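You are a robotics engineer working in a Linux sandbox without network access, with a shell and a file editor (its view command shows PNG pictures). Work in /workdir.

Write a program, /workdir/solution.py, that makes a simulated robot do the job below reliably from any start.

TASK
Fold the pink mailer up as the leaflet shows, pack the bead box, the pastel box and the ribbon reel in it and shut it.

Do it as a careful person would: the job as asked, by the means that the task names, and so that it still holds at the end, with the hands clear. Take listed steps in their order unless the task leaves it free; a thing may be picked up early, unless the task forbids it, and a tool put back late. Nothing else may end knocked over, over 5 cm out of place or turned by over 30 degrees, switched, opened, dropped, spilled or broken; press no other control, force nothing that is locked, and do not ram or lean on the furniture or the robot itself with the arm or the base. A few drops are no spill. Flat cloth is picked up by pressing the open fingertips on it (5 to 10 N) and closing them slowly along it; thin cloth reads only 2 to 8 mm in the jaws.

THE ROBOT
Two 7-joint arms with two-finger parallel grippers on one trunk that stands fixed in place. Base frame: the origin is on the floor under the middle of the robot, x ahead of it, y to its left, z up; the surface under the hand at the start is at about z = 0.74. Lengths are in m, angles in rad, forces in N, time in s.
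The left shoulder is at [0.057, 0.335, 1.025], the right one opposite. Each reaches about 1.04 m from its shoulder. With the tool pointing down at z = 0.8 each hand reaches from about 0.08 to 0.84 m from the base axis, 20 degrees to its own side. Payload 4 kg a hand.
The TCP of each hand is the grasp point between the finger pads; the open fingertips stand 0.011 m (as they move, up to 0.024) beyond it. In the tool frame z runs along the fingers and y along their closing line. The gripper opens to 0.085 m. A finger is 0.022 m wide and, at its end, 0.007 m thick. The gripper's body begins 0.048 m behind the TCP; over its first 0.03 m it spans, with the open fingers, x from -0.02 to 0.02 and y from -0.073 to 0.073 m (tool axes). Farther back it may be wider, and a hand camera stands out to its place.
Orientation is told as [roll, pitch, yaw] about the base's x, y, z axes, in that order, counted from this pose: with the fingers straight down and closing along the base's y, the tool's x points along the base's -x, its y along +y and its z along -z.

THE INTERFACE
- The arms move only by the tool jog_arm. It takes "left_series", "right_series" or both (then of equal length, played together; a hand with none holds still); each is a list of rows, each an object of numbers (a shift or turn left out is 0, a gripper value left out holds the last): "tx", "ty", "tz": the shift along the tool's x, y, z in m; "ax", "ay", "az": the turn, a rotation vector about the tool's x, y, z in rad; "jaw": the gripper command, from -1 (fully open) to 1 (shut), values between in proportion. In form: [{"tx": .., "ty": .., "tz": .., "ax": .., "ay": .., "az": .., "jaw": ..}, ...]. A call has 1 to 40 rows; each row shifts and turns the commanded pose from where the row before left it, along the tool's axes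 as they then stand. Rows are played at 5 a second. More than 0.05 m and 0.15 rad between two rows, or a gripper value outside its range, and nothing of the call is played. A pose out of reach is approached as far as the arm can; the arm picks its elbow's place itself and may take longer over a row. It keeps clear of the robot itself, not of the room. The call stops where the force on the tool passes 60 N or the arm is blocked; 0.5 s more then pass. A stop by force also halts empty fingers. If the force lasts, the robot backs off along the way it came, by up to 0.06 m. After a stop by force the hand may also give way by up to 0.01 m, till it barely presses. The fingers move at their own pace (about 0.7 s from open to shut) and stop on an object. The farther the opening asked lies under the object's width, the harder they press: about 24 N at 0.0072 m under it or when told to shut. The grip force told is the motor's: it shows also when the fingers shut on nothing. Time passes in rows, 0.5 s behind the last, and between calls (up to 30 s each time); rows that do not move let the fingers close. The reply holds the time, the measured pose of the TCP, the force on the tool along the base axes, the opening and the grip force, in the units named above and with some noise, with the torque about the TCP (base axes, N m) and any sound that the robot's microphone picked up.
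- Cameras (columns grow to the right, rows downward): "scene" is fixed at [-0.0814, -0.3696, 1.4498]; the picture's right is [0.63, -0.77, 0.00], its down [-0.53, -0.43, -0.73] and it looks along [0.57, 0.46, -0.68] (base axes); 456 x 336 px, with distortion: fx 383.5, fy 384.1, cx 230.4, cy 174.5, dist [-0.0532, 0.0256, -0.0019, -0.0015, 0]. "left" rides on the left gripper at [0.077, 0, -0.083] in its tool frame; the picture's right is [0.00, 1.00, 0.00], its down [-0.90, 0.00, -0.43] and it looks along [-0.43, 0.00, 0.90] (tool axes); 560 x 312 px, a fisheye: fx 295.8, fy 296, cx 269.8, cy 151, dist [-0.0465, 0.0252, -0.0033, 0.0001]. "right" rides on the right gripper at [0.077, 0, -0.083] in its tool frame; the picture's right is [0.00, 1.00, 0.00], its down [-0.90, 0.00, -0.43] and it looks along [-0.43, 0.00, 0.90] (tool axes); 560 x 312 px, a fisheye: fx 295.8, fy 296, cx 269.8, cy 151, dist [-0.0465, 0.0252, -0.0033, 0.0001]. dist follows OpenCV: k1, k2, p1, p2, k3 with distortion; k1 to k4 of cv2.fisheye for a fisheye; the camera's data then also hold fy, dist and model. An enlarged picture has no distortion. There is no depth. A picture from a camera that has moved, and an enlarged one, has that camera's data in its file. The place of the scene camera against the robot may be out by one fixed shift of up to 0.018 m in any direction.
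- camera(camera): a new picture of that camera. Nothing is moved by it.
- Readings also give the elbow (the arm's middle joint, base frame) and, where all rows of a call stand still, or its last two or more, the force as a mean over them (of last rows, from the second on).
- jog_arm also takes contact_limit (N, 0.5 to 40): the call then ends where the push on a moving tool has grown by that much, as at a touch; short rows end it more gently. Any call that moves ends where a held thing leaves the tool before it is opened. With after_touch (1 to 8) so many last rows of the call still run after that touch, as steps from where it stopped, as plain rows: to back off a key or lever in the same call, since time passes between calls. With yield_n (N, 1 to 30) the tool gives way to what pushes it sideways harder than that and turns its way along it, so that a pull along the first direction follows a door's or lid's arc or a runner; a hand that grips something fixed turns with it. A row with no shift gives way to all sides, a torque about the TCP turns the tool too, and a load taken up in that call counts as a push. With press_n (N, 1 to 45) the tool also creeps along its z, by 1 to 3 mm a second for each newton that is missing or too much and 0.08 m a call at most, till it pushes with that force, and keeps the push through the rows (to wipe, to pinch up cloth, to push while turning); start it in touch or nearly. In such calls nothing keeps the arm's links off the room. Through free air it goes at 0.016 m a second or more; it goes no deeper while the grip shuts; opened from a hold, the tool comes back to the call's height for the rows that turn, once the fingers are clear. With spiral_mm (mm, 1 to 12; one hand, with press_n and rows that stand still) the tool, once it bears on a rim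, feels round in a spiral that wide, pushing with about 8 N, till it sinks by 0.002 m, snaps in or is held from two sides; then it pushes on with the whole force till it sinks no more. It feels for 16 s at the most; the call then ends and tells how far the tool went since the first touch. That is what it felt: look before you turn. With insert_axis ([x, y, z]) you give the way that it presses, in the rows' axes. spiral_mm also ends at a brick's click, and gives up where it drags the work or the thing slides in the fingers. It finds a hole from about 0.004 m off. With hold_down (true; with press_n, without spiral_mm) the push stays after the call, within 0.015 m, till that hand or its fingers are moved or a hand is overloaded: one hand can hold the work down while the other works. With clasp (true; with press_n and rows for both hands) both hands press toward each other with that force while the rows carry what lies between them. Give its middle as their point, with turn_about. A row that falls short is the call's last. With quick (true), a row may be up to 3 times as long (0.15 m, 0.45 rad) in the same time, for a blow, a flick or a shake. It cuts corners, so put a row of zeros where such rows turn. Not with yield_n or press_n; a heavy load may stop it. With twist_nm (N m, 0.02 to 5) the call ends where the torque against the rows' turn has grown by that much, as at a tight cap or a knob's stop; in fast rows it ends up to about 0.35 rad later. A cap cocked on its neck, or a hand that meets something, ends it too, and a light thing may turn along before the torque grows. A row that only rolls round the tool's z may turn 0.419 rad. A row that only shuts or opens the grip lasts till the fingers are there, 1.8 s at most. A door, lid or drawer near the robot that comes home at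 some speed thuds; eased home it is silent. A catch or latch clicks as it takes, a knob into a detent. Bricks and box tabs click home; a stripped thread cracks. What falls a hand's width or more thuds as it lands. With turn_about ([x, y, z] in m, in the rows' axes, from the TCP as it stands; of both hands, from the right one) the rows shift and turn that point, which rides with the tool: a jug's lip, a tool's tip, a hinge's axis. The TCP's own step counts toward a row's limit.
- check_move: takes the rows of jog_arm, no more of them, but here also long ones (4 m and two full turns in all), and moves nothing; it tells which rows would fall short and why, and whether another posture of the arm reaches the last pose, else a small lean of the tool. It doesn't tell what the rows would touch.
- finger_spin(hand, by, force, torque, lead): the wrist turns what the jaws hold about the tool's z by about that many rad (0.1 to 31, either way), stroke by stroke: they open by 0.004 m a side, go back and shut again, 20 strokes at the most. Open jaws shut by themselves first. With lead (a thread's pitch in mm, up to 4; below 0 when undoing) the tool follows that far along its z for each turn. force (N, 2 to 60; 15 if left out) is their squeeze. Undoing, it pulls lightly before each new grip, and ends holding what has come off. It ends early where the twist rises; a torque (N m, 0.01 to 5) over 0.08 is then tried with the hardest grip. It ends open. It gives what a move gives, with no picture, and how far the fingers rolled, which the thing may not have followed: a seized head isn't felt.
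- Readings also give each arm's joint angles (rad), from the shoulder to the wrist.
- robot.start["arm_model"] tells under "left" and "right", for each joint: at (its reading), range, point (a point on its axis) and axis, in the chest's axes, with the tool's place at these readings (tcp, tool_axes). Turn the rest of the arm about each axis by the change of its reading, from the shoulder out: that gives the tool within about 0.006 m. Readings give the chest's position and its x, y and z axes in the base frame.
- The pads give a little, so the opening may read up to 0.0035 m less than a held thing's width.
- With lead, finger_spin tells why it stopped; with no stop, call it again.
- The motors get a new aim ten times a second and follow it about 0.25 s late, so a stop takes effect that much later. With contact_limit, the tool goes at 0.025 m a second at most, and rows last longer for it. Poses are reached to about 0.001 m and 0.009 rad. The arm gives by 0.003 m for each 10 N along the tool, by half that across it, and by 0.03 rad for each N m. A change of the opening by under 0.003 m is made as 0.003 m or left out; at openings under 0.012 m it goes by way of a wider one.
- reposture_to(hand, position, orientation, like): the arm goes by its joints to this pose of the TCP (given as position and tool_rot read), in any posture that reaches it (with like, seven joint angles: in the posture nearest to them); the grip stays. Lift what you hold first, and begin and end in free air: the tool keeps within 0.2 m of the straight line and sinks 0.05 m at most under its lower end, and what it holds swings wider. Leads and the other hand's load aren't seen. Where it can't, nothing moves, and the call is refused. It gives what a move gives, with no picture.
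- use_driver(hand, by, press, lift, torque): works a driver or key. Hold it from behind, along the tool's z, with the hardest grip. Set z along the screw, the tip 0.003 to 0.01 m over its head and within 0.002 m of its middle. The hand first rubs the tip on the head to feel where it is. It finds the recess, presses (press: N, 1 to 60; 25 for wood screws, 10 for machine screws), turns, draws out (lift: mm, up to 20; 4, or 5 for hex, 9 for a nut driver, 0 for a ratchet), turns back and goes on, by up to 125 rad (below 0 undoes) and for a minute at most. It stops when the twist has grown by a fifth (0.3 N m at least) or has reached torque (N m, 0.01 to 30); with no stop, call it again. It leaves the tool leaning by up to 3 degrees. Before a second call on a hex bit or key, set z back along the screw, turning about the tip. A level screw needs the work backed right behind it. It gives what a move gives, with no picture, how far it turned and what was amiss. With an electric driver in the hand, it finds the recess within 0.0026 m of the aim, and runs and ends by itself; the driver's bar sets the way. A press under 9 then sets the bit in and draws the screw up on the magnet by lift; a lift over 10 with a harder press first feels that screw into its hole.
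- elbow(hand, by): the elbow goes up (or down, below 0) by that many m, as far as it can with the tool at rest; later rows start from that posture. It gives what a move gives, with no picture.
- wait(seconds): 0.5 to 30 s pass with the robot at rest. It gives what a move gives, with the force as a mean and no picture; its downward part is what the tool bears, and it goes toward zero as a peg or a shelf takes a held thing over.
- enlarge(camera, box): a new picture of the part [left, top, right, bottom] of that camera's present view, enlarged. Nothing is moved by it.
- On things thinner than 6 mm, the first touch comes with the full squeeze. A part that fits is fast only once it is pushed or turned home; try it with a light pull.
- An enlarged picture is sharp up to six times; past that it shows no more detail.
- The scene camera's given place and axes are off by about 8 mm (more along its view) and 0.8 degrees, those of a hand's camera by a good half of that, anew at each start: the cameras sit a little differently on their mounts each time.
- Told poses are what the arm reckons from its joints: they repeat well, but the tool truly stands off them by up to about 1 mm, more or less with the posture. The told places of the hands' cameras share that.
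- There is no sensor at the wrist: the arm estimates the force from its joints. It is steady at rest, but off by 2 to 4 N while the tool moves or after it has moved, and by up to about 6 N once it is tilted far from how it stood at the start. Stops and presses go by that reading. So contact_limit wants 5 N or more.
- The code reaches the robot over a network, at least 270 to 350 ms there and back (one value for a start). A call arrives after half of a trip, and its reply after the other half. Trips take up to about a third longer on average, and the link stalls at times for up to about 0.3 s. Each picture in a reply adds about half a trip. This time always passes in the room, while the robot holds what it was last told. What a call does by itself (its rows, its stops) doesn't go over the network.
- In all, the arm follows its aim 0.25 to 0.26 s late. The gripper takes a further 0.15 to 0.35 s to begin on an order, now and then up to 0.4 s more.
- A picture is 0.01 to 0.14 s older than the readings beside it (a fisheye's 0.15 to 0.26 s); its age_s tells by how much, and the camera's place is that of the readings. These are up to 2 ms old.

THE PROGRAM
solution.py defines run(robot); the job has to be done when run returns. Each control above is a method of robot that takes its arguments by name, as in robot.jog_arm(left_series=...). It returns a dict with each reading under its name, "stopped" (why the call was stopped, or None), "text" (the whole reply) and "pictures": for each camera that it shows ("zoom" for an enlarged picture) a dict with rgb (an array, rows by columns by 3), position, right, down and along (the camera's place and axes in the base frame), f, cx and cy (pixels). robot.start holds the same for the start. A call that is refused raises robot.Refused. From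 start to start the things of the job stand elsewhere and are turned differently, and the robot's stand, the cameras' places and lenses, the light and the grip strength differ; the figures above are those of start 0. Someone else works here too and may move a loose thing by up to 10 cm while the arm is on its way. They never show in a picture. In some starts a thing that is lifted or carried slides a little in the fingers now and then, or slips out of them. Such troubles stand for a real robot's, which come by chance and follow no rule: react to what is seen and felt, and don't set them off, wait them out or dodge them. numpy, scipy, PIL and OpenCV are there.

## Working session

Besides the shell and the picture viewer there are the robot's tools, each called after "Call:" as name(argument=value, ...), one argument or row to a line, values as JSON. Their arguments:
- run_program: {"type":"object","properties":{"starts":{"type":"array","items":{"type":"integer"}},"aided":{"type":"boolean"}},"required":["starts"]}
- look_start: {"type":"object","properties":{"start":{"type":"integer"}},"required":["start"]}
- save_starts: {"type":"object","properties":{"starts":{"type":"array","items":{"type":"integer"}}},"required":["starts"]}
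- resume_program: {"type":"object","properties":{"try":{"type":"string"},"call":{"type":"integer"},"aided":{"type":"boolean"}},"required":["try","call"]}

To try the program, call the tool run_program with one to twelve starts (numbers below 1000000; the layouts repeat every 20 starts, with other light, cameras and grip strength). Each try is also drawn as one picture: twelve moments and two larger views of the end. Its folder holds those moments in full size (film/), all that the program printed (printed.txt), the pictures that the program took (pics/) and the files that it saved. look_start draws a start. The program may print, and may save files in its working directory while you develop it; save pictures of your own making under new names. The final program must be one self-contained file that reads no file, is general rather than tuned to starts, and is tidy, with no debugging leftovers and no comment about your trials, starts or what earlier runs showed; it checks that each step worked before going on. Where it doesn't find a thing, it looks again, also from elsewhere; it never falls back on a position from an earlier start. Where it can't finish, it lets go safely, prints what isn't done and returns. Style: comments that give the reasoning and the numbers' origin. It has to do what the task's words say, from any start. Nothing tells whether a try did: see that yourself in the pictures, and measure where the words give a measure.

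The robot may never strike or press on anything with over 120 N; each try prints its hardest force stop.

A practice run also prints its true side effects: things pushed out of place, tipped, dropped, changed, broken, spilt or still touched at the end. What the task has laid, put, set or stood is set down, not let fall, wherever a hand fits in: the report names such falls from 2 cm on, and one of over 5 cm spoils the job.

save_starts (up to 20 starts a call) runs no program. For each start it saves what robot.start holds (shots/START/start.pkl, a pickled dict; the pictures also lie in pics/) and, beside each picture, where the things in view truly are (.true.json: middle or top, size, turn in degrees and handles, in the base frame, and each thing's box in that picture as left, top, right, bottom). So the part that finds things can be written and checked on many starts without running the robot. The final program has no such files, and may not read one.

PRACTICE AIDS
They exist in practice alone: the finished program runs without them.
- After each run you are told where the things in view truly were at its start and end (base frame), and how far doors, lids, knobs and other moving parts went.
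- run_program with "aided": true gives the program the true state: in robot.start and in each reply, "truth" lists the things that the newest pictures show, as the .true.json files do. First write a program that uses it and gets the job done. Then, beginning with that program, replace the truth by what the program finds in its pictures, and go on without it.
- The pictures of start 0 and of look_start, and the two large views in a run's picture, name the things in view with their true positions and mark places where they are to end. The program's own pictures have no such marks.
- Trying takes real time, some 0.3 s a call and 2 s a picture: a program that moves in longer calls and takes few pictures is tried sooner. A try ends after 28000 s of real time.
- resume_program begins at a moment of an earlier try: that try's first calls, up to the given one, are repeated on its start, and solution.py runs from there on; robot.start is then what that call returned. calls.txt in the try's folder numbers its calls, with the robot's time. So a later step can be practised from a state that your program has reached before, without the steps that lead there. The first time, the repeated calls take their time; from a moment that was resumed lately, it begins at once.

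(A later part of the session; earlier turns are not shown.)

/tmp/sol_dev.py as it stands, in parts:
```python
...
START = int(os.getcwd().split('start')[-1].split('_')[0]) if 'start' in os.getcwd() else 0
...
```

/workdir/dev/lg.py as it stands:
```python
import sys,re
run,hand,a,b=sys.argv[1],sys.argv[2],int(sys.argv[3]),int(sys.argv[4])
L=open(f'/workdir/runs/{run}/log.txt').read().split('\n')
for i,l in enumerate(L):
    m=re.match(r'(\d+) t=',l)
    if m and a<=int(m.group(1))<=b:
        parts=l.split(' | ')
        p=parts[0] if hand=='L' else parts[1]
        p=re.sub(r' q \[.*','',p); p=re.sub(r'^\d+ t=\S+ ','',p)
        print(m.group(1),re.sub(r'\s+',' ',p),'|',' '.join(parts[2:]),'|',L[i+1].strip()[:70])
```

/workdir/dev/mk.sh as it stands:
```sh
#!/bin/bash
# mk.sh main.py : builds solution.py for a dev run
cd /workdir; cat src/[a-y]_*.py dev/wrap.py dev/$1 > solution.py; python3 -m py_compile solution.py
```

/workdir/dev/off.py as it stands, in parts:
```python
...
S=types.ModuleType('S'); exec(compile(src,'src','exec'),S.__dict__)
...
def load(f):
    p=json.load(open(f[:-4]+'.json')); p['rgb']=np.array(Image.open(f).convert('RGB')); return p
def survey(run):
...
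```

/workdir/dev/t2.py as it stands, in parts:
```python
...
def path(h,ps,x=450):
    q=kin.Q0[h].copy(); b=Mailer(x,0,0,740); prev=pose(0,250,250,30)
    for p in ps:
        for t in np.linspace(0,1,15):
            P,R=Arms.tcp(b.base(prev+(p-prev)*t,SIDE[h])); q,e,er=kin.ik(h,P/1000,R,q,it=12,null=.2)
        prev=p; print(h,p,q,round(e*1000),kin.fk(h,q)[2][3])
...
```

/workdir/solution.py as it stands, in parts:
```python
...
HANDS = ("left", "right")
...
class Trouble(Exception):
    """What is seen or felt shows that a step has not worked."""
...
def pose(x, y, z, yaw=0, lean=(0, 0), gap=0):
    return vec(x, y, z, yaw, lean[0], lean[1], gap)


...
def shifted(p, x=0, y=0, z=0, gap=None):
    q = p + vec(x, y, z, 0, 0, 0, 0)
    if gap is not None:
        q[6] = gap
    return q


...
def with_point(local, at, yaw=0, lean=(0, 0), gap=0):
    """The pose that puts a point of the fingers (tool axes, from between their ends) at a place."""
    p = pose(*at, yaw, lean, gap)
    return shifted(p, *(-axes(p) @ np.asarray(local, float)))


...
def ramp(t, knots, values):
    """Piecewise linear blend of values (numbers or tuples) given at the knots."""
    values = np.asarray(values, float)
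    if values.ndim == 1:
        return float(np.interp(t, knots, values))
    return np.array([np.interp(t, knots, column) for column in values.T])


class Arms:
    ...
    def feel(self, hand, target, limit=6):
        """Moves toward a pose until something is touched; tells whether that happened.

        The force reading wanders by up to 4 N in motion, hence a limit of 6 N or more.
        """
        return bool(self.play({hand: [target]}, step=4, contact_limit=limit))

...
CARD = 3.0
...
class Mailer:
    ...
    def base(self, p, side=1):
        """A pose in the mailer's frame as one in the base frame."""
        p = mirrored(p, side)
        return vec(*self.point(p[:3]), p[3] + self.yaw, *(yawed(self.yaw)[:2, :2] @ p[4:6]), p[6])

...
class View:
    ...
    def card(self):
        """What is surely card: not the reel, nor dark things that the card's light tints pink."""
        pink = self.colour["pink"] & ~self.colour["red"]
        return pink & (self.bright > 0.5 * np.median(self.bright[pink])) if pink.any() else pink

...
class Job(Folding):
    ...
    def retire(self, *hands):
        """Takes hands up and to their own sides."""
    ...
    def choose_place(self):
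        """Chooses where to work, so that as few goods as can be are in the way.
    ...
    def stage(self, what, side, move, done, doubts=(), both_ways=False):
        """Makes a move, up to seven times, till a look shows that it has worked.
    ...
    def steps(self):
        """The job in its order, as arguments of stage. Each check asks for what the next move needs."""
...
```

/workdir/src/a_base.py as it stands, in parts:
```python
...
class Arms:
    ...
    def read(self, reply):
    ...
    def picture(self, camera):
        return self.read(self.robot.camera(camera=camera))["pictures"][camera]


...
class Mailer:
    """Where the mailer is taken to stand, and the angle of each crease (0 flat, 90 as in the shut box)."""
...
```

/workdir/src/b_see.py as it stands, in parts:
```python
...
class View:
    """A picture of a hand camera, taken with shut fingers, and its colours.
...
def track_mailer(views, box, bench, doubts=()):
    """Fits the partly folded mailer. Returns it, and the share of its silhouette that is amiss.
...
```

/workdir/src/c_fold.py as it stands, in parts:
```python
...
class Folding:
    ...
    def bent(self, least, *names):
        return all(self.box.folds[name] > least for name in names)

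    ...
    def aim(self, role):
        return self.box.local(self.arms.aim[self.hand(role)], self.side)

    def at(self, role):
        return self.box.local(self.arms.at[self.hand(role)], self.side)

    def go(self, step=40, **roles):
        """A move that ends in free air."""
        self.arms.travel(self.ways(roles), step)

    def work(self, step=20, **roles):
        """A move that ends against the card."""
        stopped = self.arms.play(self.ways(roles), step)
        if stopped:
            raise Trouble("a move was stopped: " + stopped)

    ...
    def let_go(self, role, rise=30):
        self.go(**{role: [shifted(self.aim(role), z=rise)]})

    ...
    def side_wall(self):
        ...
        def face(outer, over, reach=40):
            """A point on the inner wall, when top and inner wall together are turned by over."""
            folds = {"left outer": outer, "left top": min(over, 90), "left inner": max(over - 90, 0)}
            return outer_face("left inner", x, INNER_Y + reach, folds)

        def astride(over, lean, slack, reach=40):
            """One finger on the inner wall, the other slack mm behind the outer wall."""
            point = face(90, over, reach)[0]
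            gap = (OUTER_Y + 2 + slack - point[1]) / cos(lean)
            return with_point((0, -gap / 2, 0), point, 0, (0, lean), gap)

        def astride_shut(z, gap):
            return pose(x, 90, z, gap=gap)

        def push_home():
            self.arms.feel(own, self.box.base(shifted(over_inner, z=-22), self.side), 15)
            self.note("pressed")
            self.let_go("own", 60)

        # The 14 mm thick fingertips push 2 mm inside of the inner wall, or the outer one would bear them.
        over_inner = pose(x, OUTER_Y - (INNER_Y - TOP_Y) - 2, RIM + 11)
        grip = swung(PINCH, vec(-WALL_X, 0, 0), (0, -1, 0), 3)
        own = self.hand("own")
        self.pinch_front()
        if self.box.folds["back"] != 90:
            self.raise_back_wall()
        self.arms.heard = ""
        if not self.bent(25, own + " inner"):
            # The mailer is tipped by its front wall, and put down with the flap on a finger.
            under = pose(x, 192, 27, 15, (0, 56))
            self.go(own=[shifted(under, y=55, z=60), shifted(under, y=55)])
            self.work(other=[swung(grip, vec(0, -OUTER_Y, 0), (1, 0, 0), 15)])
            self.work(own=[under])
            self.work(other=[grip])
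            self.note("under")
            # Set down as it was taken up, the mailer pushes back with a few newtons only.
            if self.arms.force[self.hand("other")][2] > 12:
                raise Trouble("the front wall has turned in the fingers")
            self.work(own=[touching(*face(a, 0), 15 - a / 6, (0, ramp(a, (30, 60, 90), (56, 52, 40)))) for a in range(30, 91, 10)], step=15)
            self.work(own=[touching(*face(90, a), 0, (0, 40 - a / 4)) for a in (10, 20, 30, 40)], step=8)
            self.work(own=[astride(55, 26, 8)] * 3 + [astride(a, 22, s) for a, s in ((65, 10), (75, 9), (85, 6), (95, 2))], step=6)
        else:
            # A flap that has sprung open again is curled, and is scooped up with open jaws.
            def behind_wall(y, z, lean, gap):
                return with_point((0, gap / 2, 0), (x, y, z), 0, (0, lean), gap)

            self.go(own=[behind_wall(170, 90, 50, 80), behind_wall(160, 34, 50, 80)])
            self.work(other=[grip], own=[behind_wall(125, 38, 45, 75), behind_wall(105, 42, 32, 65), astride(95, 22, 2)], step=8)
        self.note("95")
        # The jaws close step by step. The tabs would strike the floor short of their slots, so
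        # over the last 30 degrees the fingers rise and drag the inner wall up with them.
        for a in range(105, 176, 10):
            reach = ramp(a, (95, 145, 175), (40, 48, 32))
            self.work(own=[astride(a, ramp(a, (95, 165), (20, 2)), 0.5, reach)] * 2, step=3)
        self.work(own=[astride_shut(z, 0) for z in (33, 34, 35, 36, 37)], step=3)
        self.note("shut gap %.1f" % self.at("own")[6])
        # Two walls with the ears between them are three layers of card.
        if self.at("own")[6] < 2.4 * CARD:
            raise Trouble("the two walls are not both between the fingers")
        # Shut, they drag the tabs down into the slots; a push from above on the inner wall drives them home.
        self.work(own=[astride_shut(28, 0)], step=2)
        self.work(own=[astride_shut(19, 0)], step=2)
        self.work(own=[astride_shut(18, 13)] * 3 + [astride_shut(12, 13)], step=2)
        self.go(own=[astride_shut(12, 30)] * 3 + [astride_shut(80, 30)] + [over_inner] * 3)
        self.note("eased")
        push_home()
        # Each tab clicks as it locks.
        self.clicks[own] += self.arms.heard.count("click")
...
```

```bash
cd /workdir; cat > dev/t40.py <<'E'
import sys,glob,re
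for r in sorted(sum([glob.glob('runs/%s_*'%k) for k in sys.argv[1:]],[])):
    L=open(r+'/notes.txt').read().split('\n')
    log=open(r+'/log.txt').read()
    for i,l in enumerate(L):
        if ' shut gap ' in l:
            n=int(l[1:].split()[0]); gap=l.split('shut gap ')[1].split()[0]
            first=any(' under ' in x for x in L[i-3:i])
            side='R' if 'RWT' in l else 'L'
            g=lambda s,k:(re.findall(r' %s(-?\d+)'%k,s.split('|')[2]) or ['90'])[0] if s.count('|')>1 else '?'
            f=lambda s:'/'.join(g(s,k) for k in (side+'OW',side+'WT',side+'IW'))
            nxt=[x for x in L[i+1:i+6] if ' look ' in x][:1]
            ok = nxt and (side+'OW') not in nxt[0].split('||')[0].split('|')[2]
            print(r[5:8],r[-3:],side,'1st' if first else 'scp','OK ' if ok else 'BAD','gap',gap,'| 95:',f(L[i-1]),'shut:',f(l),'BW',g(l,'BW'),'FW',g(l,'FW'),'BE',g(l,side+'BE'),'FE',g(l,side+'FE'),'eased:',f(L[i+1]),'pressed:',f(L[i+2]), 'after:', f(nxt[0]) if nxt else '')
E
python3 dev/t40.py 049 050 055 | sort -k4,4 -k5,5 -k3,3 -s
```

```text
050 321 L 1st BAD gap 18.8 | 95: 90/83/11 shut: 90/85/81 BW 88 FW 90 BE 90 FE 90 eased: 51/58/51 pressed: 50/62/57 after: 50/58/51
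050 334 L 1st BAD gap 18.7 | 95: 90/82/12 shut: 90/90/80 BW 88 FW 90 BE 90 FE 90 eased: 52/58/53 pressed: 51/59/59 after: 51/58/53
050 351 L 1st BAD gap 18.7 | 95: 90/83/12 shut: 90/90/77 BW 88 FW 90 BE 90 FE 90 eased: 40/60/55 pressed: 41/60/62 after: 41/58/53
049 335 R 1st BAD gap 18.0 | 95: 90/84/11 shut: 90/84/83 BW 86 FW 90 BE 90 FE 90 eased: 52/58/54 pressed: 51/59/59 after: 50/58/54
050 333 R 1st BAD gap 17.2 | 95: 90/81/13 shut: 90/81/90 BW 86 FW 90 BE 90 FE 90 eased: 90/74/98 pressed: 53/53/66 after: 51/53/57
050 334 R 1st BAD gap 18.0 | 95: 90/72/23 shut: 90/84/83 BW 86 FW 90 BE 90 FE 90 eased: 49/57/54 pressed: 51/55/64 after: 51/55/54
050 338 R 1st BAD gap 17.3 | 95: 90/80/13 shut: 90/83/85 BW 86 FW 90 BE 90 FE 90 eased: 51/57/57 pressed: 51/54/64 after: 50/54/57
055 445 R 1st BAD gap 17.1 | 95: 90/73/22 shut: 90/82/90 BW 84 FW 90 BE 90 FE 90 eased: 51/53/57 pressed: 52/51/67 after: 51/51/56
049 320 L 1st OK  gap 9.2 | 95: 90/84/11 shut: 90/70/110 BW 88 FW 90 BE 90 FE 90 eased: 90/82/98 pressed: 90/85/90 after: 90/85/90
049 322 L 1st OK  gap 9.2 | 95: 90/84/11 shut: 90/70/110 BW 88 FW 90 BE 90 FE 90 eased: 90/80/99 pressed: 90/90/90 after: 90/90/90
049 323 L 1st OK  gap 9.2 | 95: 90/83/11 shut: 90/70/110 BW 88 FW 90 BE 90 FE 90 eased: 90/80/99 pressed: 90/90/90 after: 90/90/90
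049 324 L 1st OK  gap 9.2 | 95: 90/82/11 shut: 90/70/110 BW 88 FW 90 BE 90 FE 90 eased: 90/82/97 pressed: 90/82/97 after: 90/82/97
049 326 L 1st OK  gap 9.2 | 95: 90/83/11 shut: 90/70/110 BW 88 FW 90 BE 90 FE 90 eased: 90/80/99 pressed: 90/90/90 after: 90/90/90
049 329 L 1st OK  gap 16.3 | 95: 90/83/11 shut: 90/77/90 BW 88 FW 90 BE 90 FE 90 eased: 90/82/98 pressed: 90/90/90 after: 90/90/90
049 332 L 1st OK  gap 19.5 | 95: 90/90/90 shut: 90/90/90 BW 86 FW 90 BE 80 FE 85 eased: 90/90/90 pressed: 90/90/90 after: 90/90/90
049 337 L 1st OK  gap 9.2 | 95: 90/83/12 shut: 90/72/108 BW 88 FW 90 BE 90 FE 90 eased: 90/79/100 pressed: 90/90/90 after: 90/90/90
050 321 L 1st OK  gap 18.4 | 95: 90/90/90 shut: 90/90/90 BW 86 FW 90 BE 81 FE 84 eased: 90/90/90 pressed: 90/90/90 after: 90/90/90
050 325 L 1st OK  gap 9.6 | 95: 90/84/10 shut: 90/71/110 BW 88 FW 90 BE 90 FE 90 eased: 90/78/101 pressed: 90/90/90 after: 90/90/90
050 327 L 1st OK  gap 9.1 | 95: 90/82/11 shut: 90/70/110 BW 88 FW 90 BE 90 FE 90 eased: 90/78/101 pressed: 90/90/90 after: 90/90/90
050 328 L 1st OK  gap 9.1 | 95: 90/85/11 shut: 90/70/110 BW 88 FW 90 BE 90 FE 90 eased: 90/82/97 pressed: 90/84/95 after: 90/84/95
050 333 L 1st OK  gap 18.7 | 95: 90/83/11 shut: 90/84/82 BW 88 FW 90 BE 90 FE 90 eased: 90/81/98 pressed: 90/90/90 after: 90/90/90
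050 338 L 1st OK  gap 9.2 | 95: 90/82/12 shut: 90/70/110 BW 88 FW 90 BE 90 FE 90 eased: 90/80/99 pressed: 90/90/90 after: 90/90/90
050 339 L 1st OK  gap 9.2 | 95: 90/84/12 shut: 90/70/110 BW 88 FW 90 BE 90 FE 90 eased: 90/79/101 pressed: 90/90/90 after: 90/90/90
050 344 L 1st OK  gap 9.2 | 95: 90/83/11 shut: 90/73/107 BW 88 FW 90 BE 90 FE 90 eased: 90/79/100 pressed: 90/90/90 after: 90/90/90
050 349 L 1st OK  gap 9.2 | 95: 90/83/11 shut: 90/70/110 BW 88 FW 90 BE 90 FE 90 eased: 90/81/98 pressed: 90/90/90 after: 90/90/90
050 356 L 1st OK  gap 9.6 | 95: 90/84/10 shut: 90/73/108 BW 88 FW 90 BE 90 FE 90 eased: 90/79/100 pressed: 90/90/90 after: 90/90/90
055 426 L 1st OK  gap 19.5 | 95: 90/90/90 shut: 3/90/90 BW 86 FW 90 BE 80 FE 90 eased: 90/90/90 pressed: 90/90/90 after: 90/90/90
055 449 L 1st OK  gap 9.2 | 95: 90/85/11 shut: 90/72/108 BW 88 FW 90 BE 90 FE 90 eased: 90/83/97 pressed: 90/90/90 after: 90/90/90
055 450 L 1st OK  gap 9.2 | 95: 90/83/11 shut: 90/71/109 BW 88 FW 90 BE 90 FE 90 eased: 90/78/101 pressed: 90/90/90 after: 90/90/90
049 320 R 1st OK  gap 9.2 | 95: 90/84/12 shut: 90/70/110 BW 86 FW 90 BE 90 FE 90 eased: 90/78/101 pressed: 90/90/90 after: 90/90/90
049 322 R 1st OK  gap 9.2 | 95: 90/82/13 shut: 90/70/110 BW 86 FW 90 BE 90 FE 90 eased: 90/81/98 pressed: 90/90/90 after: 90/90/90
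049 323 R 1st OK  gap 9.2 | 95: 90/82/11 shut: 90/71/109 BW 86 FW 90 BE 90 FE 90 eased: 90/78/101 pressed: 90/90/90 after: 90/90/90
049 324 R 1st OK  gap 9.2 | 95: 90/77/16 shut: 90/71/109 BW 86 FW 90 BE 90 FE 90 eased: 90/80/100 pressed: 90/90/90 after: 90/90/90
049 326 R 1st OK  gap 9.2 | 95: 90/82/12 shut: 90/70/110 BW 86 FW 90 BE 90 FE 90 eased: 90/78/101 pressed: 90/90/90 after: 90/90/90
049 329 R 1st OK  gap 9.2 | 95: 90/84/11 shut: 90/70/110 BW 86 FW 90 BE 90 FE 90 eased: 90/78/101 pressed: 90/90/90 after: 90/90/90
049 330 R 1st OK  gap 9.2 | 95: 90/74/22 shut: 90/70/110 BW 86 FW 90 BE 90 FE 90 eased: 90/80/99 pressed: 90/85/90 after: 90/85/90
049 330 R 1st OK  gap 16.8 | 95: 90/85/90 shut: 90/85/90 BW 88 FW 90 BE 90 FE 90 eased: 90/85/90 pressed: 90/85/90 after: 90/85/90
049 331 R 1st OK  gap 9.3 | 95: 90/67/29 shut: 90/71/109 BW 85 FW 90 BE 90 FE 90 eased: 90/76/103 pressed: 90/84/96 after: 90/84/96
049 331 R 1st OK  gap 9.3 | 95: 90/84/96 shut: 90/84/96 BW 88 FW 90 BE 90 FE 90 eased: 90/84/96 pressed: 90/84/96 after: 90/84/96
049 332 R 1st OK  gap 19.1 | 95: 90/84/96 shut: 90/84/96 BW 88 FW 90 BE 90 FE 90 eased: 90/84/96 pressed: 90/84/96 after: 90/84/96
049 335 R 1st OK  gap 13.6 | 95: 90/82/97 shut: 90/82/97 BW 88 FW 90 BE 90 FE 90 eased: 90/82/97 pressed: 90/82/97 after: 90/82/97
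049 336 R 1st OK  gap 9.6 | 95: 90/66/29 shut: 90/69/111 BW 85 FW 90 BE 90 FE 90 eased: 90/82/98 pressed: 90/82/98 after: 90/82/98
049 336 R 1st OK  gap 9.6 | 95: 90/82/98 shut: 90/82/98 BW 88 FW 90 BE 90 FE 90 eased: 90/82/98 pressed: 90/82/98 after: 90/82/98
049 337 R 1st OK  gap 9.6 | 95: 90/83/11 shut: 90/71/109 BW 86 FW 90 BE 90 FE 90 eased: 90/79/101 pressed: 90/90/90 after: 90/90/90
050 325 R 1st OK  gap 9.1 | 95: 90/83/11 shut: 90/71/110 BW 86 FW 90 BE 90 FE 90 eased: 90/79/100 pressed: 90/90/90 after: 90/90/90
050 327 R 1st OK  gap 9.1 | 95: 90/69/27 shut: 90/70/110 BW 86 FW 90 BE 90 FE 90 eased: 90/81/98 pressed: 90/90/90 after: 90/90/90
050 328 R 1st OK  gap 9.1 | 95: 90/84/11 shut: 90/69/111 BW 86 FW 90 BE 90 FE 90 eased: 90/82/97 pressed: 90/90/90 after: 90/90/90
050 339 R 1st OK  gap 9.2 | 95: 90/84/11 shut: 90/70/110 BW 86 FW 90 BE 90 FE 90 eased: 90/78/101 pressed: 90/90/90 after: 90/90/90
050 344 R 1st OK  gap 9.2 | 95: 90/80/15 shut: 90/69/111 BW 86 FW 90 BE 90 FE 90 eased: 90/77/102 pressed: 90/90/90 after: 90/90/90
050 349 R 1st OK  gap 9.2 | 95: 90/81/13 shut: 90/70/110 BW 86 FW 90 BE 90 FE 90 eased: 90/79/100 pressed: 90/90/90 after: 90/90/90
050 351 R 1st OK  gap 9.6 | 95: 90/78/18 shut: 90/70/110 BW 86 FW 90 BE 90 FE 90 eased: 90/81/98 pressed: 90/90/90 after: 90/90/90
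050 356 R 1st OK  gap 9.2 | 95: 90/82/13 shut: 90/71/110 BW 86 FW 90 BE 90 FE 90 eased: 90/81/98 pressed: 90/90/90 after: 90/90/90
055 426 R 1st OK  gap 19.1 | 95: 90/84/96 shut: 90/84/96 BW 88 FW 90 BE 90 FE 90 eased: 90/84/96 pressed: 90/84/96 after: 90/84/96
055 445 R 1st OK  gap 18.8 | 95: 90/80/99 shut: 90/80/99 BW 88 FW 90 BE 90 FE 90 eased: 90/80/99 pressed: 90/80/99 after: 90/80/99
055 449 R 1st OK  gap 9.6 | 95: 90/73/21 shut: 90/71/109 BW 86 FW 90 BE 90 FE 90 eased: 90/78/101 pressed: 90/90/90 after: 90/90/90
055 450 R 1st OK  gap 9.2 | 95: 90/81/11 shut: 90/71/109 BW 86 FW 90 BE 90 FE 90 eased: 90/80/100 pressed: 90/90/90 after: 90/90/90
050 321 R scp BAD gap 15.2 | 95: 82/57/50 shut: 90/75/96 BW 85 FW 90 BE 90 FE 90 eased: 52/56/58 pressed: 52/54/64 after: 52/54/58
050 321 L scp OK  gap 14.8 | 95: 83/58/51 shut: 90/75/97 BW 88 FW 90 BE 90 FE 90 eased: 90/72/102 pressed: 90/72/102 after: 90/72/102
050 321 L scp OK  gap 9.6 | 95: 82/56/60 shut: 90/70/110 BW 88 FW 90 BE 90 FE 90 eased: 90/78/101 pressed: 90/90/90 after: 90/90/90
050 334 L scp OK  gap 9.2 | 95: 83/58/53 shut: 90/70/110 BW 88 FW 90 BE 90 FE 90 eased: 90/82/98 pressed: 90/90/90 after: 90/90/90
050 351 L scp OK  gap 9.1 | 95: 83/58/53 shut: 90/70/110 BW 88 FW 90 BE 90 FE 90 eased: 90/78/101 pressed: 90/90/90 after: 90/90/90
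049 330 R scp OK  gap 9.7 | 95: 90/85/90 shut: 90/85/90 BW 88 FW 90 BE 90 FE 90 eased: 90/85/90 pressed: 90/85/90 after: 90/85/90
049 332 R scp OK  gap 13.3 | 95: 81/58/49 shut: 90/72/102 BW 86 FW 90 BE 90 FE 90 eased: 90/83/96 pressed: 90/84/96 after: 90/84/96
049 332 R scp OK  gap 9.7 | 95: 90/84/96 shut: 90/84/96 BW 88 FW 90 BE 90 FE 90 eased: 90/84/96 pressed: 90/84/96 after: 90/84/96
049 335 R scp OK  gap 9.3 | 95: 82/57/54 shut: 90/70/110 BW 85 FW 90 BE 90 FE 90 eased: 90/80/99 pressed: 90/82/97 after: 90/82/97
050 321 R scp OK  gap 9.6 | 95: 82/54/58 shut: 90/70/110 BW 85 FW 90 BE 90 FE 90 eased: 90/81/98 pressed: 90/90/90 after: 90/90/90
050 333 R scp OK  gap 9.1 | 95: 83/53/57 shut: 90/70/110 BW 84 FW 90 BE 90 FE 90 eased: 90/79/101 pressed: 90/90/90 after: 90/90/90
050 334 R scp OK  gap 12.0 | 95: 84/55/54 shut: 90/70/105 BW 84 FW 90 BE 90 FE 90 eased: 90/80/99 pressed: 90/90/90 after: 90/90/90
050 338 R scp OK  gap 9.2 | 95: 84/54/56 shut: 90/71/110 BW 84 FW 90 BE 90 FE 90 eased: 90/78/101 pressed: 90/90/90 after: 90/90/90
055 426 R scp OK  gap 14.9 | 95: 83/56/50 shut: 90/75/96 BW 83 FW 90 BE 90 FE 90 eased: 90/73/100 pressed: 90/73/100 after: 90/73/100
055 426 R scp OK  gap 9.2 | 95: 84/54/59 shut: 90/71/110 BW 83 FW 90 BE 90 FE 90 eased: 90/78/101 pressed: 90/84/96 after: 90/84/96
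055 426 R scp OK  gap 9.6 | 95: 90/84/96 shut: 90/84/96 BW 88 FW 90 BE 90 FE 90 eased: 90/84/96 pressed: 90/84/96 after: 90/84/96
055 445 R scp OK  gap 9.3 | 95: 82/51/56 shut: 90/70/110 BW 83 FW 90 BE 90 FE 90 eased: 90/77/102 pressed: 90/80/99 after: 90/80/99
055 445 R scp OK  gap 9.6 | 95: 90/80/99 shut: 90/80/99 BW 88 FW 90 BE 90 FE 90 eased: 90/80/99 pressed: 90/80/99 after: 90/80/99
```

```bash
cd /workdir; cat dev/off.py; cat dev/t36.py; grep -n "def track_mailer" -A62 src/b_see.py
```

```text
# offline access to the pictures of a run
import sys,glob,json,os,types,numpy as np,cv2
from PIL import Image
src=''.join(open(f).read() for f in sorted(glob.glob('/workdir/src/[a-y]_*.py')))
S=types.ModuleType('S'); exec(compile(src,'src','exec'),S.__dict__)
np.set_printoptions(precision=2,suppress=True,linewidth=170)
def pics(run):
    out=[]
    for f in sorted(glob.glob(f'/workdir/runs/{run}/pics/*_left.png')+glob.glob(f'/workdir/runs/{run}/pics/*_right.png'),key=lambda f:int(os.path.basename(f).split('_')[0])):
        n,h=os.path.basename(f)[:-4].split('_')
        if int(n)>0: out.append((int(n),h,f))
    return out
def load(f):
    p=json.load(open(f[:-4]+'.json')); p['rgb']=np.array(Image.open(f).convert('RGB')); return p
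def survey(run):
    P=[(h,load(f)) for n,h,f in pics(run)[:6]]
    j=S.Job.__new__(S.Job); R=types.SimpleNamespace(Refused=KeyError,start={})
    S.Arms.read0=S.Arms.read
    class A:
        robot=R; holding={}
        def __init__(s,r): pass
        def straighten(s,*a): pass
    A0=S.Arms; S.Arms=A; j.__init__(R); S.Arms=A0
    j.notes=[]; j.note=lambda t,**k:j.notes.append(t); j.overview=lambda h:P
    j.survey(); return j
def masks(v,shape=None):
    im=np.asarray(v.picture['rgb'])[...,::-1].copy(); m=im//4
    m[v.wood]=(0,160,200)
    for n,c in (('pink',(200,120,255)),('red',(0,0,255)),('green',(0,200,0)),('blue',(255,80,0))): m[v.colour[n]]=c
    if shape is not None:
        for c in cv2.findContours(v.silhouette(shape).astype(np.uint8),cv2.RETR_LIST,cv2.CHAIN_APPROX_NONE)[0]: cv2.polylines(m,[c],True,(255,255,255),1)
    return np.hstack([im,m])
import sys; sys.path.insert(0,'/workdir/dev')
import off
from off import *
run='054_start450'; j=off.survey(run); print([c.cast for c in j.cameras.values()])
b=S.Mailer(452,28,1,j.box.table)
b.folds.update({k:90 for k in b.folds if any(w in k for w in('front','back','outer','top','inner'))})
ims=[]
for n,h in((239,'right'),(280,'right'),(282,'left'),(322,'left'),(324,'right')):
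    v=S.View(load(f'/workdir/runs/{run}/pics/{n}_{h}.png'),j.cameras[h]); seen,mis=S.track_mailer([v],b,j.bench); j.box=seen
    floor=np.stack(np.meshgrid(np.arange(-54,55,2),np.arange(-78,79,2),[3+18]),-1)
    u,w=(v.sample(r,v.pixels(seen.point(floor)))[...,0] for r in v.ratios)
    print(n,round(mis,3),[g.name for g in j.find_goods([v])],[bool(S.lies_inside(g,v,seen)) for g in j.goods],'median',np.median(u),np.percentile(u,[75,90,97,100]),4*(u-np.median(u)>.3).sum())
223:def track_mailer(views, box, bench, doubts=()):
224-    """Fits the partly folded mailer. Returns it, and the share of its silhouette that is amiss.
225-
226-    Doubts are other angles that some creases may have; one is believed if it fits clearly better.
227-    """
228-    names = [name for name in PANELS if name != "floor"]
229-    bare = [v.bare() for v in views]
230-    # The leaflet's drawings of the mailer are pink too.
231-    card = [v.card() & ~v.silhouette(bench.leaflet_shape(box.table)) for v in views]
232-
233-    def mailer_of(values):
234-        mailer = Mailer(*values[:3], box.table)
235-        mailer.folds.update(zip(names, values[3:]))
236-        return mailer
237-
238-    def fitted(place, doubt):
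239-        folds = vec(*[doubt.get(name, box.folds[name]) for name in names])
240-        # A crease that is untouched or locked is known well; a free one has sprung back more or less.
241-        free = (folds != 0) & (folds != 90)
242-        values, _ = fit_outline(views, "pink", lambda v: mailer_shape(mailer_of(v)), np.r_[place, folds],
243-                                np.r_[15, 15, 5, np.where(free, 8, 1)])
244-        shape, amiss, area = mailer_shape(mailer_of(values)), 0, 1
245-        for view, wood, pink in zip(views, bare, card):
246-            covered = view.silhouette(shape)
247-            depth = ndimage.distance_transform_edt(covered) - ndimage.distance_transform_edt(~covered)
248-            stray = pink & (depth < -2) & (depth > -40)
249-            amiss, area = amiss + (wood & (depth > 2)).sum() + stray.sum(), area + (covered & view.free).sum()
250-        values[3:] = np.where(free, values[3:], folds)
251-        return amiss / area + 0.002 * bool(doubt), mailer_of(values)
252-
253-    def best_at(place):
254-        return min((fitted(place, doubt) for doubt in ({}, *doubts)), key=lambda result: result[0])
255-
256-    misfit, seen = best_at((box.x, box.y, box.yaw))
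257-    for name in ("back", "lid"):
258-        # Ten degrees in a crease under the lid take its far end out of the fit's reach.
259-        if misfit > 0.02 and seen.folds[name] not in (0, 90):
260-            others = [fitted((seen.x, seen.y, seen.yaw), {**seen.folds, name: seen.folds[name] + a}) for a in (-10, 10)]
261-            misfit, seen = min((misfit, seen), *others, key=lambda result: result[0])
262-    if misfit > 0.04:
263-        # It may have been moved: try places and turns all around for where the card is on pink.
264-        unmoved = Mailer(0, 0, 0, box.table)
265-        unmoved.folds = box.folds
266-        points = np.vstack([(r[::5] + r.mean(axis=0) / 4) * 0.8 for r in mailer_shape(unmoved)[::2]])
267-        shifts = np.stack(np.meshgrid(*[np.arange(-130, 131, 10)] * 2, [0]), -1).reshape(-1, 1, 3) + (box.x, box.y, 0)
268-        best = (-np.inf,)
269-        for yaw in box.yaw + np.arange(-60, 61, 5):
270-            score = sum(v.sample(1.0 * v.colour["pink"] - v.wood, v.pixels(points @ yawed(yaw).T + shifts)) for v in views).mean(axis=1)
271-            best = max(best, (score.max(), *shifts[score.argmax(), 0, :2], yaw))
272-        misfit, seen = min((misfit, seen), best_at(best[1:]), key=lambda result: result[0])
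273-    return seen, misfit
274-
275-
276-def vacated(view, box, hand):
277-    """The share of the mailer's expected silhouette that is bare table, where a hand doesn't hide it."""
278-    circle = np.array([(cos(a), sin(a), 0) for a in range(0, 360, 30)])
279-    balls = [middle + 1.4 * radius * circle @ view.axes for middle, radius in zip(*hand_balls(hand))]
280-    view = view.without(balls)
281-    covered = ndimage.binary_erosion(view.silhouette(mailer_shape(box)), iterations=4) & view.free
282-    return view.bare()[covered].sum() / max(covered.sum(), 1)
283-
284-
285-def lies_inside(good, view, box):
```

```bash
cd /workdir; cat > dev/t41.py <<'E'
import sys; sys.path.insert(0,'/workdir/dev')
import off
from off import *
run='057_start466'; j=off.survey(run)
b=S.Mailer(455,0,0,j.box.table)
b.folds.update({k:90 for k in b.folds if any(w in k for w in('front','back','outer','top','inner'))})
parts='left outer','left top','left inner'
v=S.View(load(f'/workdir/runs/{run}/pics/255_right.png'),j.cameras['right'])
print(v.picture['position'])
b.x,b.y=1000*v.picture['position'][0]+77-10,1000*v.picture['position'][1]+25
for d in ((50,45,55),(40,60,55),(60,40,40),(45,15,3)):
    seen,mis=S.track_mailer([v],b,j.bench,[dict(zip(parts,d))]); print(round(mis,3),seen.x,seen.y,seen.yaw,[round(seen.folds[p]) for p in parts])
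E
python3 dev/t41.py; grep -B1 -A14 " under " runs/050_start334/notes.txt | cut -c1-170 | head -40; grep -h "eased\|pressed t" runs/050_start334/notes.txt | cut -c1-60; python3 dev/lg.py 050_start334 R 135 165 | cut -c1-200
```

```text
[0.3963, -0.0332, 1.1757]
0.002 464.96450847068337 -8.52889476989789 -0.6075546980514261 [54, 53, 55]
0.002 464.99799521857 -8.584795370853096 -0.6207030133214981 [53, 60, 54]
0.002 464.984613477104 -8.489849030161428 -0.6243456669409255 [54, 51, 42]
0.071 465.06878402264334 -8.545836734332203 -0.6541227677989858 [90, 90, 90]
#144 upright t=365.2 fL -2,-1,-1 fR 1,3,1 | M 452,1,1 y0 t0 | BW88 LBE82 LFE84 RBE80 RFE84
#148 under t=371.8 fL -1,2,1 fR 0,-1,0 | M 453,1,1 y0 t0 | BW85 LBE82 LFE84 RBE80 RFE84 RIW7 ROW18 RWT8
#151 95 t=381.6 fL -1,-0,-2 fR 0,-1,4 | M 452,1,0 y0 t0 | BW83 LBE82 LFE84 RIW23 RWT72
#160 shut gap 18.0 t=396.4 fL -2,-2,5 fR -0,1,-4 | M 452,-4,5 y0 t2 | BW86 LBE81 LFE84 RIW83 RWT84
#164 eased t=406.4 fL -1,-1,-1 fR 0,-2,1 | M 452,0,1 y0 t0 | BW86 LBE81 LFE84 RBE83 RFE84 RIW54 ROW49 RWT57
#165 pressed t=408.4 fL -1,-0,-2 fR -0,-0,3 | M 452,0,1 y0 t0 | BW86 LBE81 LFE84 RFE84 RIW64 ROW51 RWT55
#169 look [452.8   0.4   0.3] misfit 0.003 t=None fL -1,1,-1 fR -0,1,-1 | M 452,0,0 y0 t0 | BW86 FW82 LBE81 LFE84 RBE83 RFE84 RIW54 ROW51 RWT55 || F83 B86 LFE85 LBE89 RFE
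#175 upright t=435.8 fL -1,1,-1 fR 1,2,1 | M 454,2,1 y1 t0 | BW88 LBE81 LFE84 RIW54 ROW49 RWT55
#177 95 t=440.6 fL -1,1,-1 fR 0,-3,0 | M 454,2,1 y1 t0 | BW84 LBE81 LFE84 RIW54 ROW84 RWT55
#186 shut gap 12.0 t=456.2 fL -3,-3,2 fR 0,0,-4 | M 454,-1,3 y0 t1 | BW84 LBE81 LFE84 RIW105 RWT70
#190 eased t=465.6 fL -3,-0,-0 fR 0,-2,1 | M 454,1,1 y1 t0 | BW88 LBE81 LFE84 RIW99 RWT80
#191 pressed t=467.6 fL -3,-0,0 fR -0,-0,3 | M 453,2,1 y1 t0 | BW88 LBE81 LFE84
#195 look [454.1   1.4   0.5] misfit 0.001 t=None fL 0,2,-1 fR 0,0,-0 | M 453,1,0 y1 t0 | BW88 LBE81 LFE84 || LFE84 LBE90
#197 look [453.8   1.2   0.6] misfit 0.000 t=None fL -3,0,-1 fR 1,-1,-0 | M 453,1,0 y1 t0 | BW88 LBE81 LFE84 || LFE83 LBE92
#204 under t=497.9 fL -5,0,-2 fR -1,-3,6 | M 454,0,3 y0 t3 | BW88 LBE81 LFE84 LIW8 LOW17 LWT8
#207 95 t=508.6 fL -2,-0,0 fR -1,-2,4 | M 453,1,1 y1 t0 | BW88 LIW12 LWT82
#216 shut gap 18.7 t=523.7 fL -1,-3,-4 fR -2,2,6 | M 454,5,5 y1 t2 | BW88 LIW80
#220 eased t=534.7 fL -2,-0,-1 fR 1,1,4 | M 454,1,1 y1 t0 | BW88 LFE85 LIW53 LOW52 LWT58
#221 pressed t=536.8 fL -2,2,1 fR 1,-0,3 | M 453,0,0 y0 t0 | BW88 LIW59 LOW51 LWT59
#225 look [453.8   0.8   0.8] misfit 0.002 t=None fL -2,-1,-0 fR 0,-0,-2 | M 454,1,0 y1 t0 | BW88 LFE85 LIW53 LOW51 LWT58 || LFE83 LBE92 LO54 LT53 LI55
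#230 95 t=560.7 fL -1,2,-2 fR 1,-1,2 | M 454,0,3 y1 t2 | BW88 LIW53 LOW83 LWT58
#239 shut gap 9.2 t=576.3 fL -1,-1,-5 fR -0,0,4 | M 454,1,4 y1 t2 | BW88 LIW110 LWT70
#243 eased t=585.5 fL -0,1,-0 fR -0,-0,2 | M 453,0,2 y1 t1 | BW88 LIW98 LWT82
#244 pressed t=587.7 fL -2,2,1 fR -0,-1,3 | M 453,0,1 y1 t0 | BW88
#248 look [454.7   0.7   1. ] misfit 0.000 t=None fL -2,1,-2 fR -0,-1,-0 | M 453,0,0 y1 t0 | BW89 || 
#251 bead box at [ 664.4 -386.2] yaw 53 t=None fL -1,-1,-2 fR -1,-1,-0 | M 453,0,0 y1 t0 | BW89 || true [ 663. -385.  749.] -127.0
#254 gripped 42.0 t=611.9 fL 0,1,-2 fR 0,-0,0 | M 453,0,0 y1 t0 | BW89
#258 vacated 0.000 at [201.  392.8  41.1] t=None fL -2,-0,-2 fR 1,-0,-1 | M 453,0,0 y1 t0 | BW89
#260 vacated 0.000 at [155.7 370.   40.8] t=None fL -2,0,-2 fR 1,-1,-0 | M 453,0,0 y1 t0 | BW89
#164 eased t=406.4 fL -1,-1,-1 fR 0,-2,1 | M 452,0,1 y0 t0 |
#165 pressed t=408.4 fL -1,-0,-2 fR -0,-0,3 | M 452,0,1 y0 t
#190 eased t=465.6 fL -3,-0,-0 fR 0,-2,1 | M 454,1,1 y1 t0 |
#191 pressed t=467.6 fL -3,-0,0 fR -0,-0,3 | M 453,2,1 y1 t0
#220 eased t=534.7 fL -2,-0,-1 fR 1,1,4 | M 454,1,1 y1 t0 | 
#221 pressed t=536.8 fL -2,2,1 fR 1,-0,3 | M 453,0,0 y0 t0 |
#243 eased t=585.5 fL -0,1,-0 fR -0,-0,2 | M 453,0,2 y1 t1 |
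#244 pressed t=587.7 fL -2,2,1 fR -0,-1,3 | M 453,0,1 y1 t0 
135 R aim [ 420.2 -215.3 910. -45. 0. -10. 0. ] off [ 0.7 0.7 -0.4 0.3 0.2 0. 0. ] f [-0.1 0.1 -0.2] | M 451,0,0 y0 t0 BW80 FW82 LBE82 LFE84 RBE80 RFE84 | 
136 R aim [ 420.4 -215. 909.9 -44.9 0.1 -10. 0. ] off [ 0.4 0.4 -0.2 0.2 0.1 0. 0. ] f [-0.1 0.1 -0.2] q 0 | M 451,0,0 y0 t0 BW80 FW82 LBE82 LFE84 RBE80 RFE84 | taken
137 R aim [ 420.2 -215.3 910. -45. 0. -10. 0. ] off [ 0.7 0.7 -0.4 -0.1 0. 0.1 0. ] f [-0.3 0.2 -0.3] | M 451,0,0 y0 t0 BW80 FW82 LBE82 LFE84 RBE80 RFE84 | 
138 R aim [ 420.5 -215. 909.9 -45. 0. -9.9 0. ] off [ 0.4 0.4 -0.2 -0.1 0. 0.1 0. ] f [-0.3 0.2 -0.3] q 0 | M 451,0,0 y0 t0 BW80 FW82 LBE82 LFE84 RBE80 RFE84 | taken
139 R aim [ 420.5 -215. 909.9 -45. 0. -9.9 0. ] off [ 0.4 0.4 -0.1 -0.1 0. 0.1 0. ] f [ 0.6 -0.7 -0.7] | M 451,0,0 y0 t0 BW80 FW82 LBE82 LFE84 RBE80 RFE84 | 
140 R aim [ 420.5 -215. 909.9 -45. 0. -9.9 0. ] off [ 0.5 0.5 -0.2 -0.1 0. 0.1 0. ] f [ 0.7 -0.8 -0.9] | M 451,0,0 y0 t0 BW80 FW82 LBE82 LFE84 RBE80 RFE84 | 
141 R aim [ 420.5 -215. 909.9 -45. 0. -9.9 0. ] off [ 0.4 0.5 -0.2 -0.1 0. 0.1 0. ] f [ 0.5 -0.8 -0.8] | M 452,1,0 y1 t0 BW80 LBE82 LFE84 RBE80 RFE84 | 
142 R aim [ 568.4 -111. 851. -9.8 18.2 -61.9 0. ] off [ 0.9 -0.1 -1. -0.3 -0.1 -0.1 0. ] f [0.2 1.1 1.7] | M 452,1,1 y0 t0 BW80 LBE82 LFE84 RBE80 RFE84 | 
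143 R aim [ 516.3 -111.2 865.4 -9.8 18.2 -61.9 0. ] off [ 0.2 -1.2 0.4 -0.3 -0.2 -0.1 0. ] f [2.3 0.7 0.2] | M 451,0,1 y0 t0 BW92 LBE82 LFE84 RBE80 RFE84 | 
144 R aim [ 541.3 -181.1 861.6 -9.8 18.2 -61.9 0. ] off [ 0. 0.3 0.5 -0.4 -0.2 -0.2 0. ] f [0.9 3. 0.8] | M 452,1,1 y0 t0 BW88 LBE82 LFE84 RBE80 RFE84 | 
145 R aim [ 444.2 -246.4 767. -14.8 0.2 -56. 0. ] off [-0.6 -0.4 -0.2 -0.1 -0.1 -0.1 0. ] f [0.7 0.7 2.5] | M 452,1,1 y0 t0 BW86 LBE82 LFE84 RBE80 RFE84 | 
146 R aim [ 443.9 -246.6 766.9 -14.9 0.1 -56. 0. ] off [-0.2 0. -0. -0. -0.1 0. 0. ] f [0.7 0.9 2.5] | M 452,4,25 y0 t15 BW85 LBE82 LFE84 LOW14 RBE80 RFE84 | 
147 R aim [ 444. -191.4 767. -14.8 0.2 -56. 0. ] off [ 0.6 0.1 0.8 -0.1 -0. 0.1 0. ] f [ 0.1 -0.2 1. ] | M 453,4,25 y0 t15 BW85 LBE82 LFE84 LOW14 RBE80 RFE84 | 
148 R aim [ 444. -191.4 767. -14.8 0.2 -56. 0. ] off [ 0.7 -0.5 0.5 -0. -0. -0.1 0. ] f [ 0.3 -0.6 0.5] | M 453,1,1 y0 t0 BW85 LBE82 LFE84 RBE80 RFE84 RIW7 ROW18 RWT8 | 
149 R aim [ 443.7 -100.3 851.3 0.2 0.1 -40. 0. ] off [ 0.8 0.4 1. 0. -0.1 0.2 0. ] f [-0.5 -1.3 0.2] | M 452,0,0 y0 t0 BW82 LBE82 LFE84 RIW5 ROW85 RWT5 | 
150 R aim [443.6 -65.6 842.9 0.2 0.1 -30. 0. ] off [ 0.4 -0.3 0.6 -0. -0.1 0.1 0. ] f [-0.2 -3.4 2.3] | M 452,1,1 y0 t0 BW82 LBE82 LFE84 RIW13 RWT26 | 
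151 R aim [443.7 -71.3 792.3 0.2 0.1 -22. 54.8] off [ 0.4 -0.7 0.6 -0. -0. -0.3 0.8] f [ 0.5 -0.7 4.2] | M 452,1,0 y0 t0 BW83 LBE82 LFE84 RIW23 RWT72 | 
152 R aim [443.7 -70.3 787.4 0.2 0.1 -17.4 52.3] off [ 0.2 -0.4 1.1 0.1 0. 0.1 0.5] f [ 0.4 -0.9 2.5] | M 452,1,0 y0 t0 BW83 LBE82 LFE84 RIW25 RWT79 | 
153 R aim [443.7 -70.7 781.1 0.2 0. -14.9 50.8] off [-0. -0.3 0.7 0. -0.1 0.1 -0.9] f [ 0.2 -0.3 3.2] | M 452,1,0 y0 t0 BW84 LBE82 LFE84 RIW26 | 
154 R aim [443.7 -71.8 774.9 0.2 0. -12.3 48. ] off [ 0.6 -0.7 0. -0.1 0.1 -0. -0.5] f [0.8 0.1 2. ] | M 452,0,1 y0 t0 BW84 LBE82 LFE84 RIW32 | 
155 R aim [443.7 -73.6 769.1 0.2 0. -9.7 43.8] off [ 0.1 0. 0.7 -0.1 -0. -0.1 0.1] f [1.2 1.1 1.7] | M 452,0,0 y0 t0 BW85 LBE82 LFE84 RIW38 | 
156 R aim [443.7 -76.2 763.7 0.2 0. -7.1 38.4] off [ 0.4 -0.5 0.5 -0.1 -0. -0.1 0.7] f [0.1 0.4 2.5] | M 452,0,0 y0 t0 BW86 LBE81 LFE84 RIW45 RWT97 | 
157 R aim [443.7 -80.9 765.3 0.2 0. -4.6 28.8] off [ 0.8 -0.4 -0.3 -0.1 -0.1 0.2 -0.7] f [-0.2 1.2 0.1] | M 452,0,1 y0 t0 BW86 LBE81 LFE84 RIW56 RWT98 | 
158 R aim [443.7 -85. 768.5 0.2 0. -2. 20.4] off [ 0.2 0.1 -0.6 0.1 -0.1 -0. 1.2] f [-0.8 1.3 -1.7] | M 452,-1,1 y0 t0 BW86 LBE81 LFE84 RIW64 RWT97 | 
159 R aim [443.7 -88.4 772.5 0.2 0. -2. 13.6] off [ 0.1 1. -0.2 -0.1 -0. -0.3 6.8] f [-0.3 1.8 -4.3] | M 452,-3,3 y0 t2 BW86 LBE81 LFE84 RIW72 | 
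160 R aim [443.7 -89.4 777. 0.2 0. 0. 0. ] off [ 0.3 0.5 -1.2 -0.3 -0.1 -0.4 18. ] f [-0.3 0.7 -3.8] | M 452,-4,5 y0 t2 BW86 LBE81 LFE84 RIW83 RWT84 | 
161 R aim [443.7 -89.4 768. 0.2 0. 0. 0. ] off [ 0.5 0.8 1.8 -0.2 0.2 -0.5 18. ] f [-0.6 1.1 4.3] | M 452,-2,1 y0 t1 BW86 LBE81 LFE84 RIW84 RWT83 | 
162 R aim [443.7 -89.4 759. 0.2 0. 0. 0. ] off [ 0.4 1.6 9.2 -0.2 0.1 -0.6 17.5] f [-3.2 -2.5 19.4] | M 452,-2,0 y0 t0 BW86 LBE81 LFE84 RIW85 RWT83 | 
163 R aim [443.7 -89.4 752. 0.2 0. 0. 13. ] off [ 1.7 2.6 10.2 0.2 -0.6 -0.3 4.3] f [-0.9 0.4 20. ] | M 452,0,0 y0 t0 BW86 LBE81 LFE84 RWT77 | 
164 R aim [443.7 -85.9 817. 0.2 0. 0. 0. ] off [ 0.1 -0.5 -0.4 0.2 0.2 0.3 0. ] f [ 0. -1.6 0.9] | M 452,0,1 y0 t0 BW86 LBE81 LFE84 RBE83 RFE84 RIW54 ROW49 RWT57 | 
165 R aim [443.7 -85.9 795. 0.2 0. 0. 0. ] off [ 0.6 1.7 12.4 0.1 -0.2 -0.2 0. ] f [-0.2 -0.1 2.6] | M 452,0,1 y0 t0 BW86 LBE81 LFE84 RFE84 RIW64 ROW51 RWT55 | stopped in row 6 (right hand): the force
```

```bash
cd /workdir; cp -r src dev/src_v5; python3 - <<'E'
p='src/c_fold.py'; s=open(p).read()
old=s[s.index("        def astride_shut(z, gap):"):s.index("        # The 14 mm thick fingertips push 2 mm inside")]
new='''        def astride_shut(z, gap):
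            return pose(x, 90, z, gap=gap)

        def roll(angles, slack):
            """The jaws lag behind the hand, so they go step by step.

            The tabs would strike the floor short of their slots, so over the last 30 degrees the
            fingers rise and drag the inner wall up with them.
            """
            for a in angles:
                reach = ramp(a, (95, 145, 175), (first_reach, 48, 32))
                self.work(own=[astride(a, ramp(a, (95, 165), (20, 2)), slack, reach)] * 2, step=3)
                # Tabs that stick on the floor keep the jaws only 8 mm wider than told.
                if self.at("own")[6] > self.aim("own")[6] + 13:
                    raise Trouble("the inner wall is caught by its edge")

        def push_home():
            self.arms.feel(own, self.box.base(shifted(over_inner, z=-22), self.side), 15)
            self.note("pressed")
            if self.at("own")[6] > CARD / 2:
                raise Trouble("the flap has sprung up between the fingers")
            self.let_go("own", 60)

'''
s=s.replace(old,new)
old=s[s.index("        if not self.bent(25, own + \" inner\"):"):s.index("            # The mailer is tipped by its front wall, and put down")]
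new='''        curled = self.bent(25, own + " inner")
        # A curled flap leans out against the outer finger, which brings its free edge 10 mm nearer to the inner one.
        first_reach = 30 if curled else 40
        if not curled:
'''
s=s.replace(old,new)
old=s[s.index("            # A flap that has sprung open again is curled"):s.index("        # Shut, they drag the tabs down into the slots")]
new='''            # A flap that has sprung open again is scooped up. The jaws stay wide open and leaning
            # till the outer wall stands, so that the upper finger comes down on the inner wall's face.
            def behind_wall(y, z, gap=85):
                return with_point((0, gap / 2, 0), (x, y, z), 0, (0, 50), gap)

            self.go(own=[behind_wall(170, 90), behind_wall(160, 34)])
            self.work(other=[grip], own=[behind_wall(128, 37), behind_wall(110, 47), behind_wall(98, 50)], step=8)
            self.work(own=[behind_wall(100, 50, 55)] * 2 + [astride(95, 22, 2, first_reach)], step=6)
        self.note("95")
        for attempt in range(4):
            if attempt:
                # The tabs have stuck on the floor. The squeeze has bent the inner crease, so
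                # after a little spring back the wall's top lies steeper and the tabs ride higher.
                roll(range(165, 134, -10), 3)
            roll(range(145 if attempt else 105, 176, 10), 0.5)
            self.work(own=[astride_shut(z, 0) for z in (33, 34, 35, 36, 37)], step=3)
            # Two walls with the ears between them are three layers of card.
            layers = self.at("own")[6] / CARD
            self.note("shut gap %.1f" % self.at("own")[6])
            if layers < 2.4:
                raise Trouble("the two walls are not both between the fingers")
            if layers < 3.7:
                break
'''
s=s.replace(old,new)
open(p,'w').write(s)
E
cat > dev/m8.py <<'E'
SCOOP = (351, 335, 333, 338, 320, 337)
EDGE = (320, 337)
class T(Dev):
    spoiled = set()
    def note(self, tag, **k):
        super().note(tag, **k)
        if START in SCOOP and tag.startswith('shut gap') and self.side not in self.spoiled:
            self.spoiled.add(self.side)
            raise Trouble('forced')
        if START in EDGE and tag == '95' and self.side in self.spoiled and ('e', self.side) not in self.spoiled:
            # put the inner finger beyond the wall's edge, then go on
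            self.spoiled.add(('e', self.side))
            tip = lambda y, z, lean, gap: with_point((0, gap / 2, 0), (-8, y, z), 0, (0, lean), gap)
            self.work(own=[tip(100, 50, 40, 85)] * 3 + [tip(100, 45, 5, 85)], step=6)
            self.work(own=[tip(100, 45, 5, 85), pose(-8, 68, 45, 0, (0, 5), 50), pose(-8, 68, 45, 0, (0, 5), 50), pose(-8, 68, 45, 0, (0, 5), 50)], step=6)
            super().note('edged %.1f' % self.at('own')[6])
def run(robot):
    j = T(robot)
    j.survey(); j.choose_place()
    for k, st in enumerate(j.steps()):
        if k == 6: break
        j.stage(*st)
    j.retire(*HANDS)
E
bash dev/mk.sh m8.py
```

```text
(no output)
```

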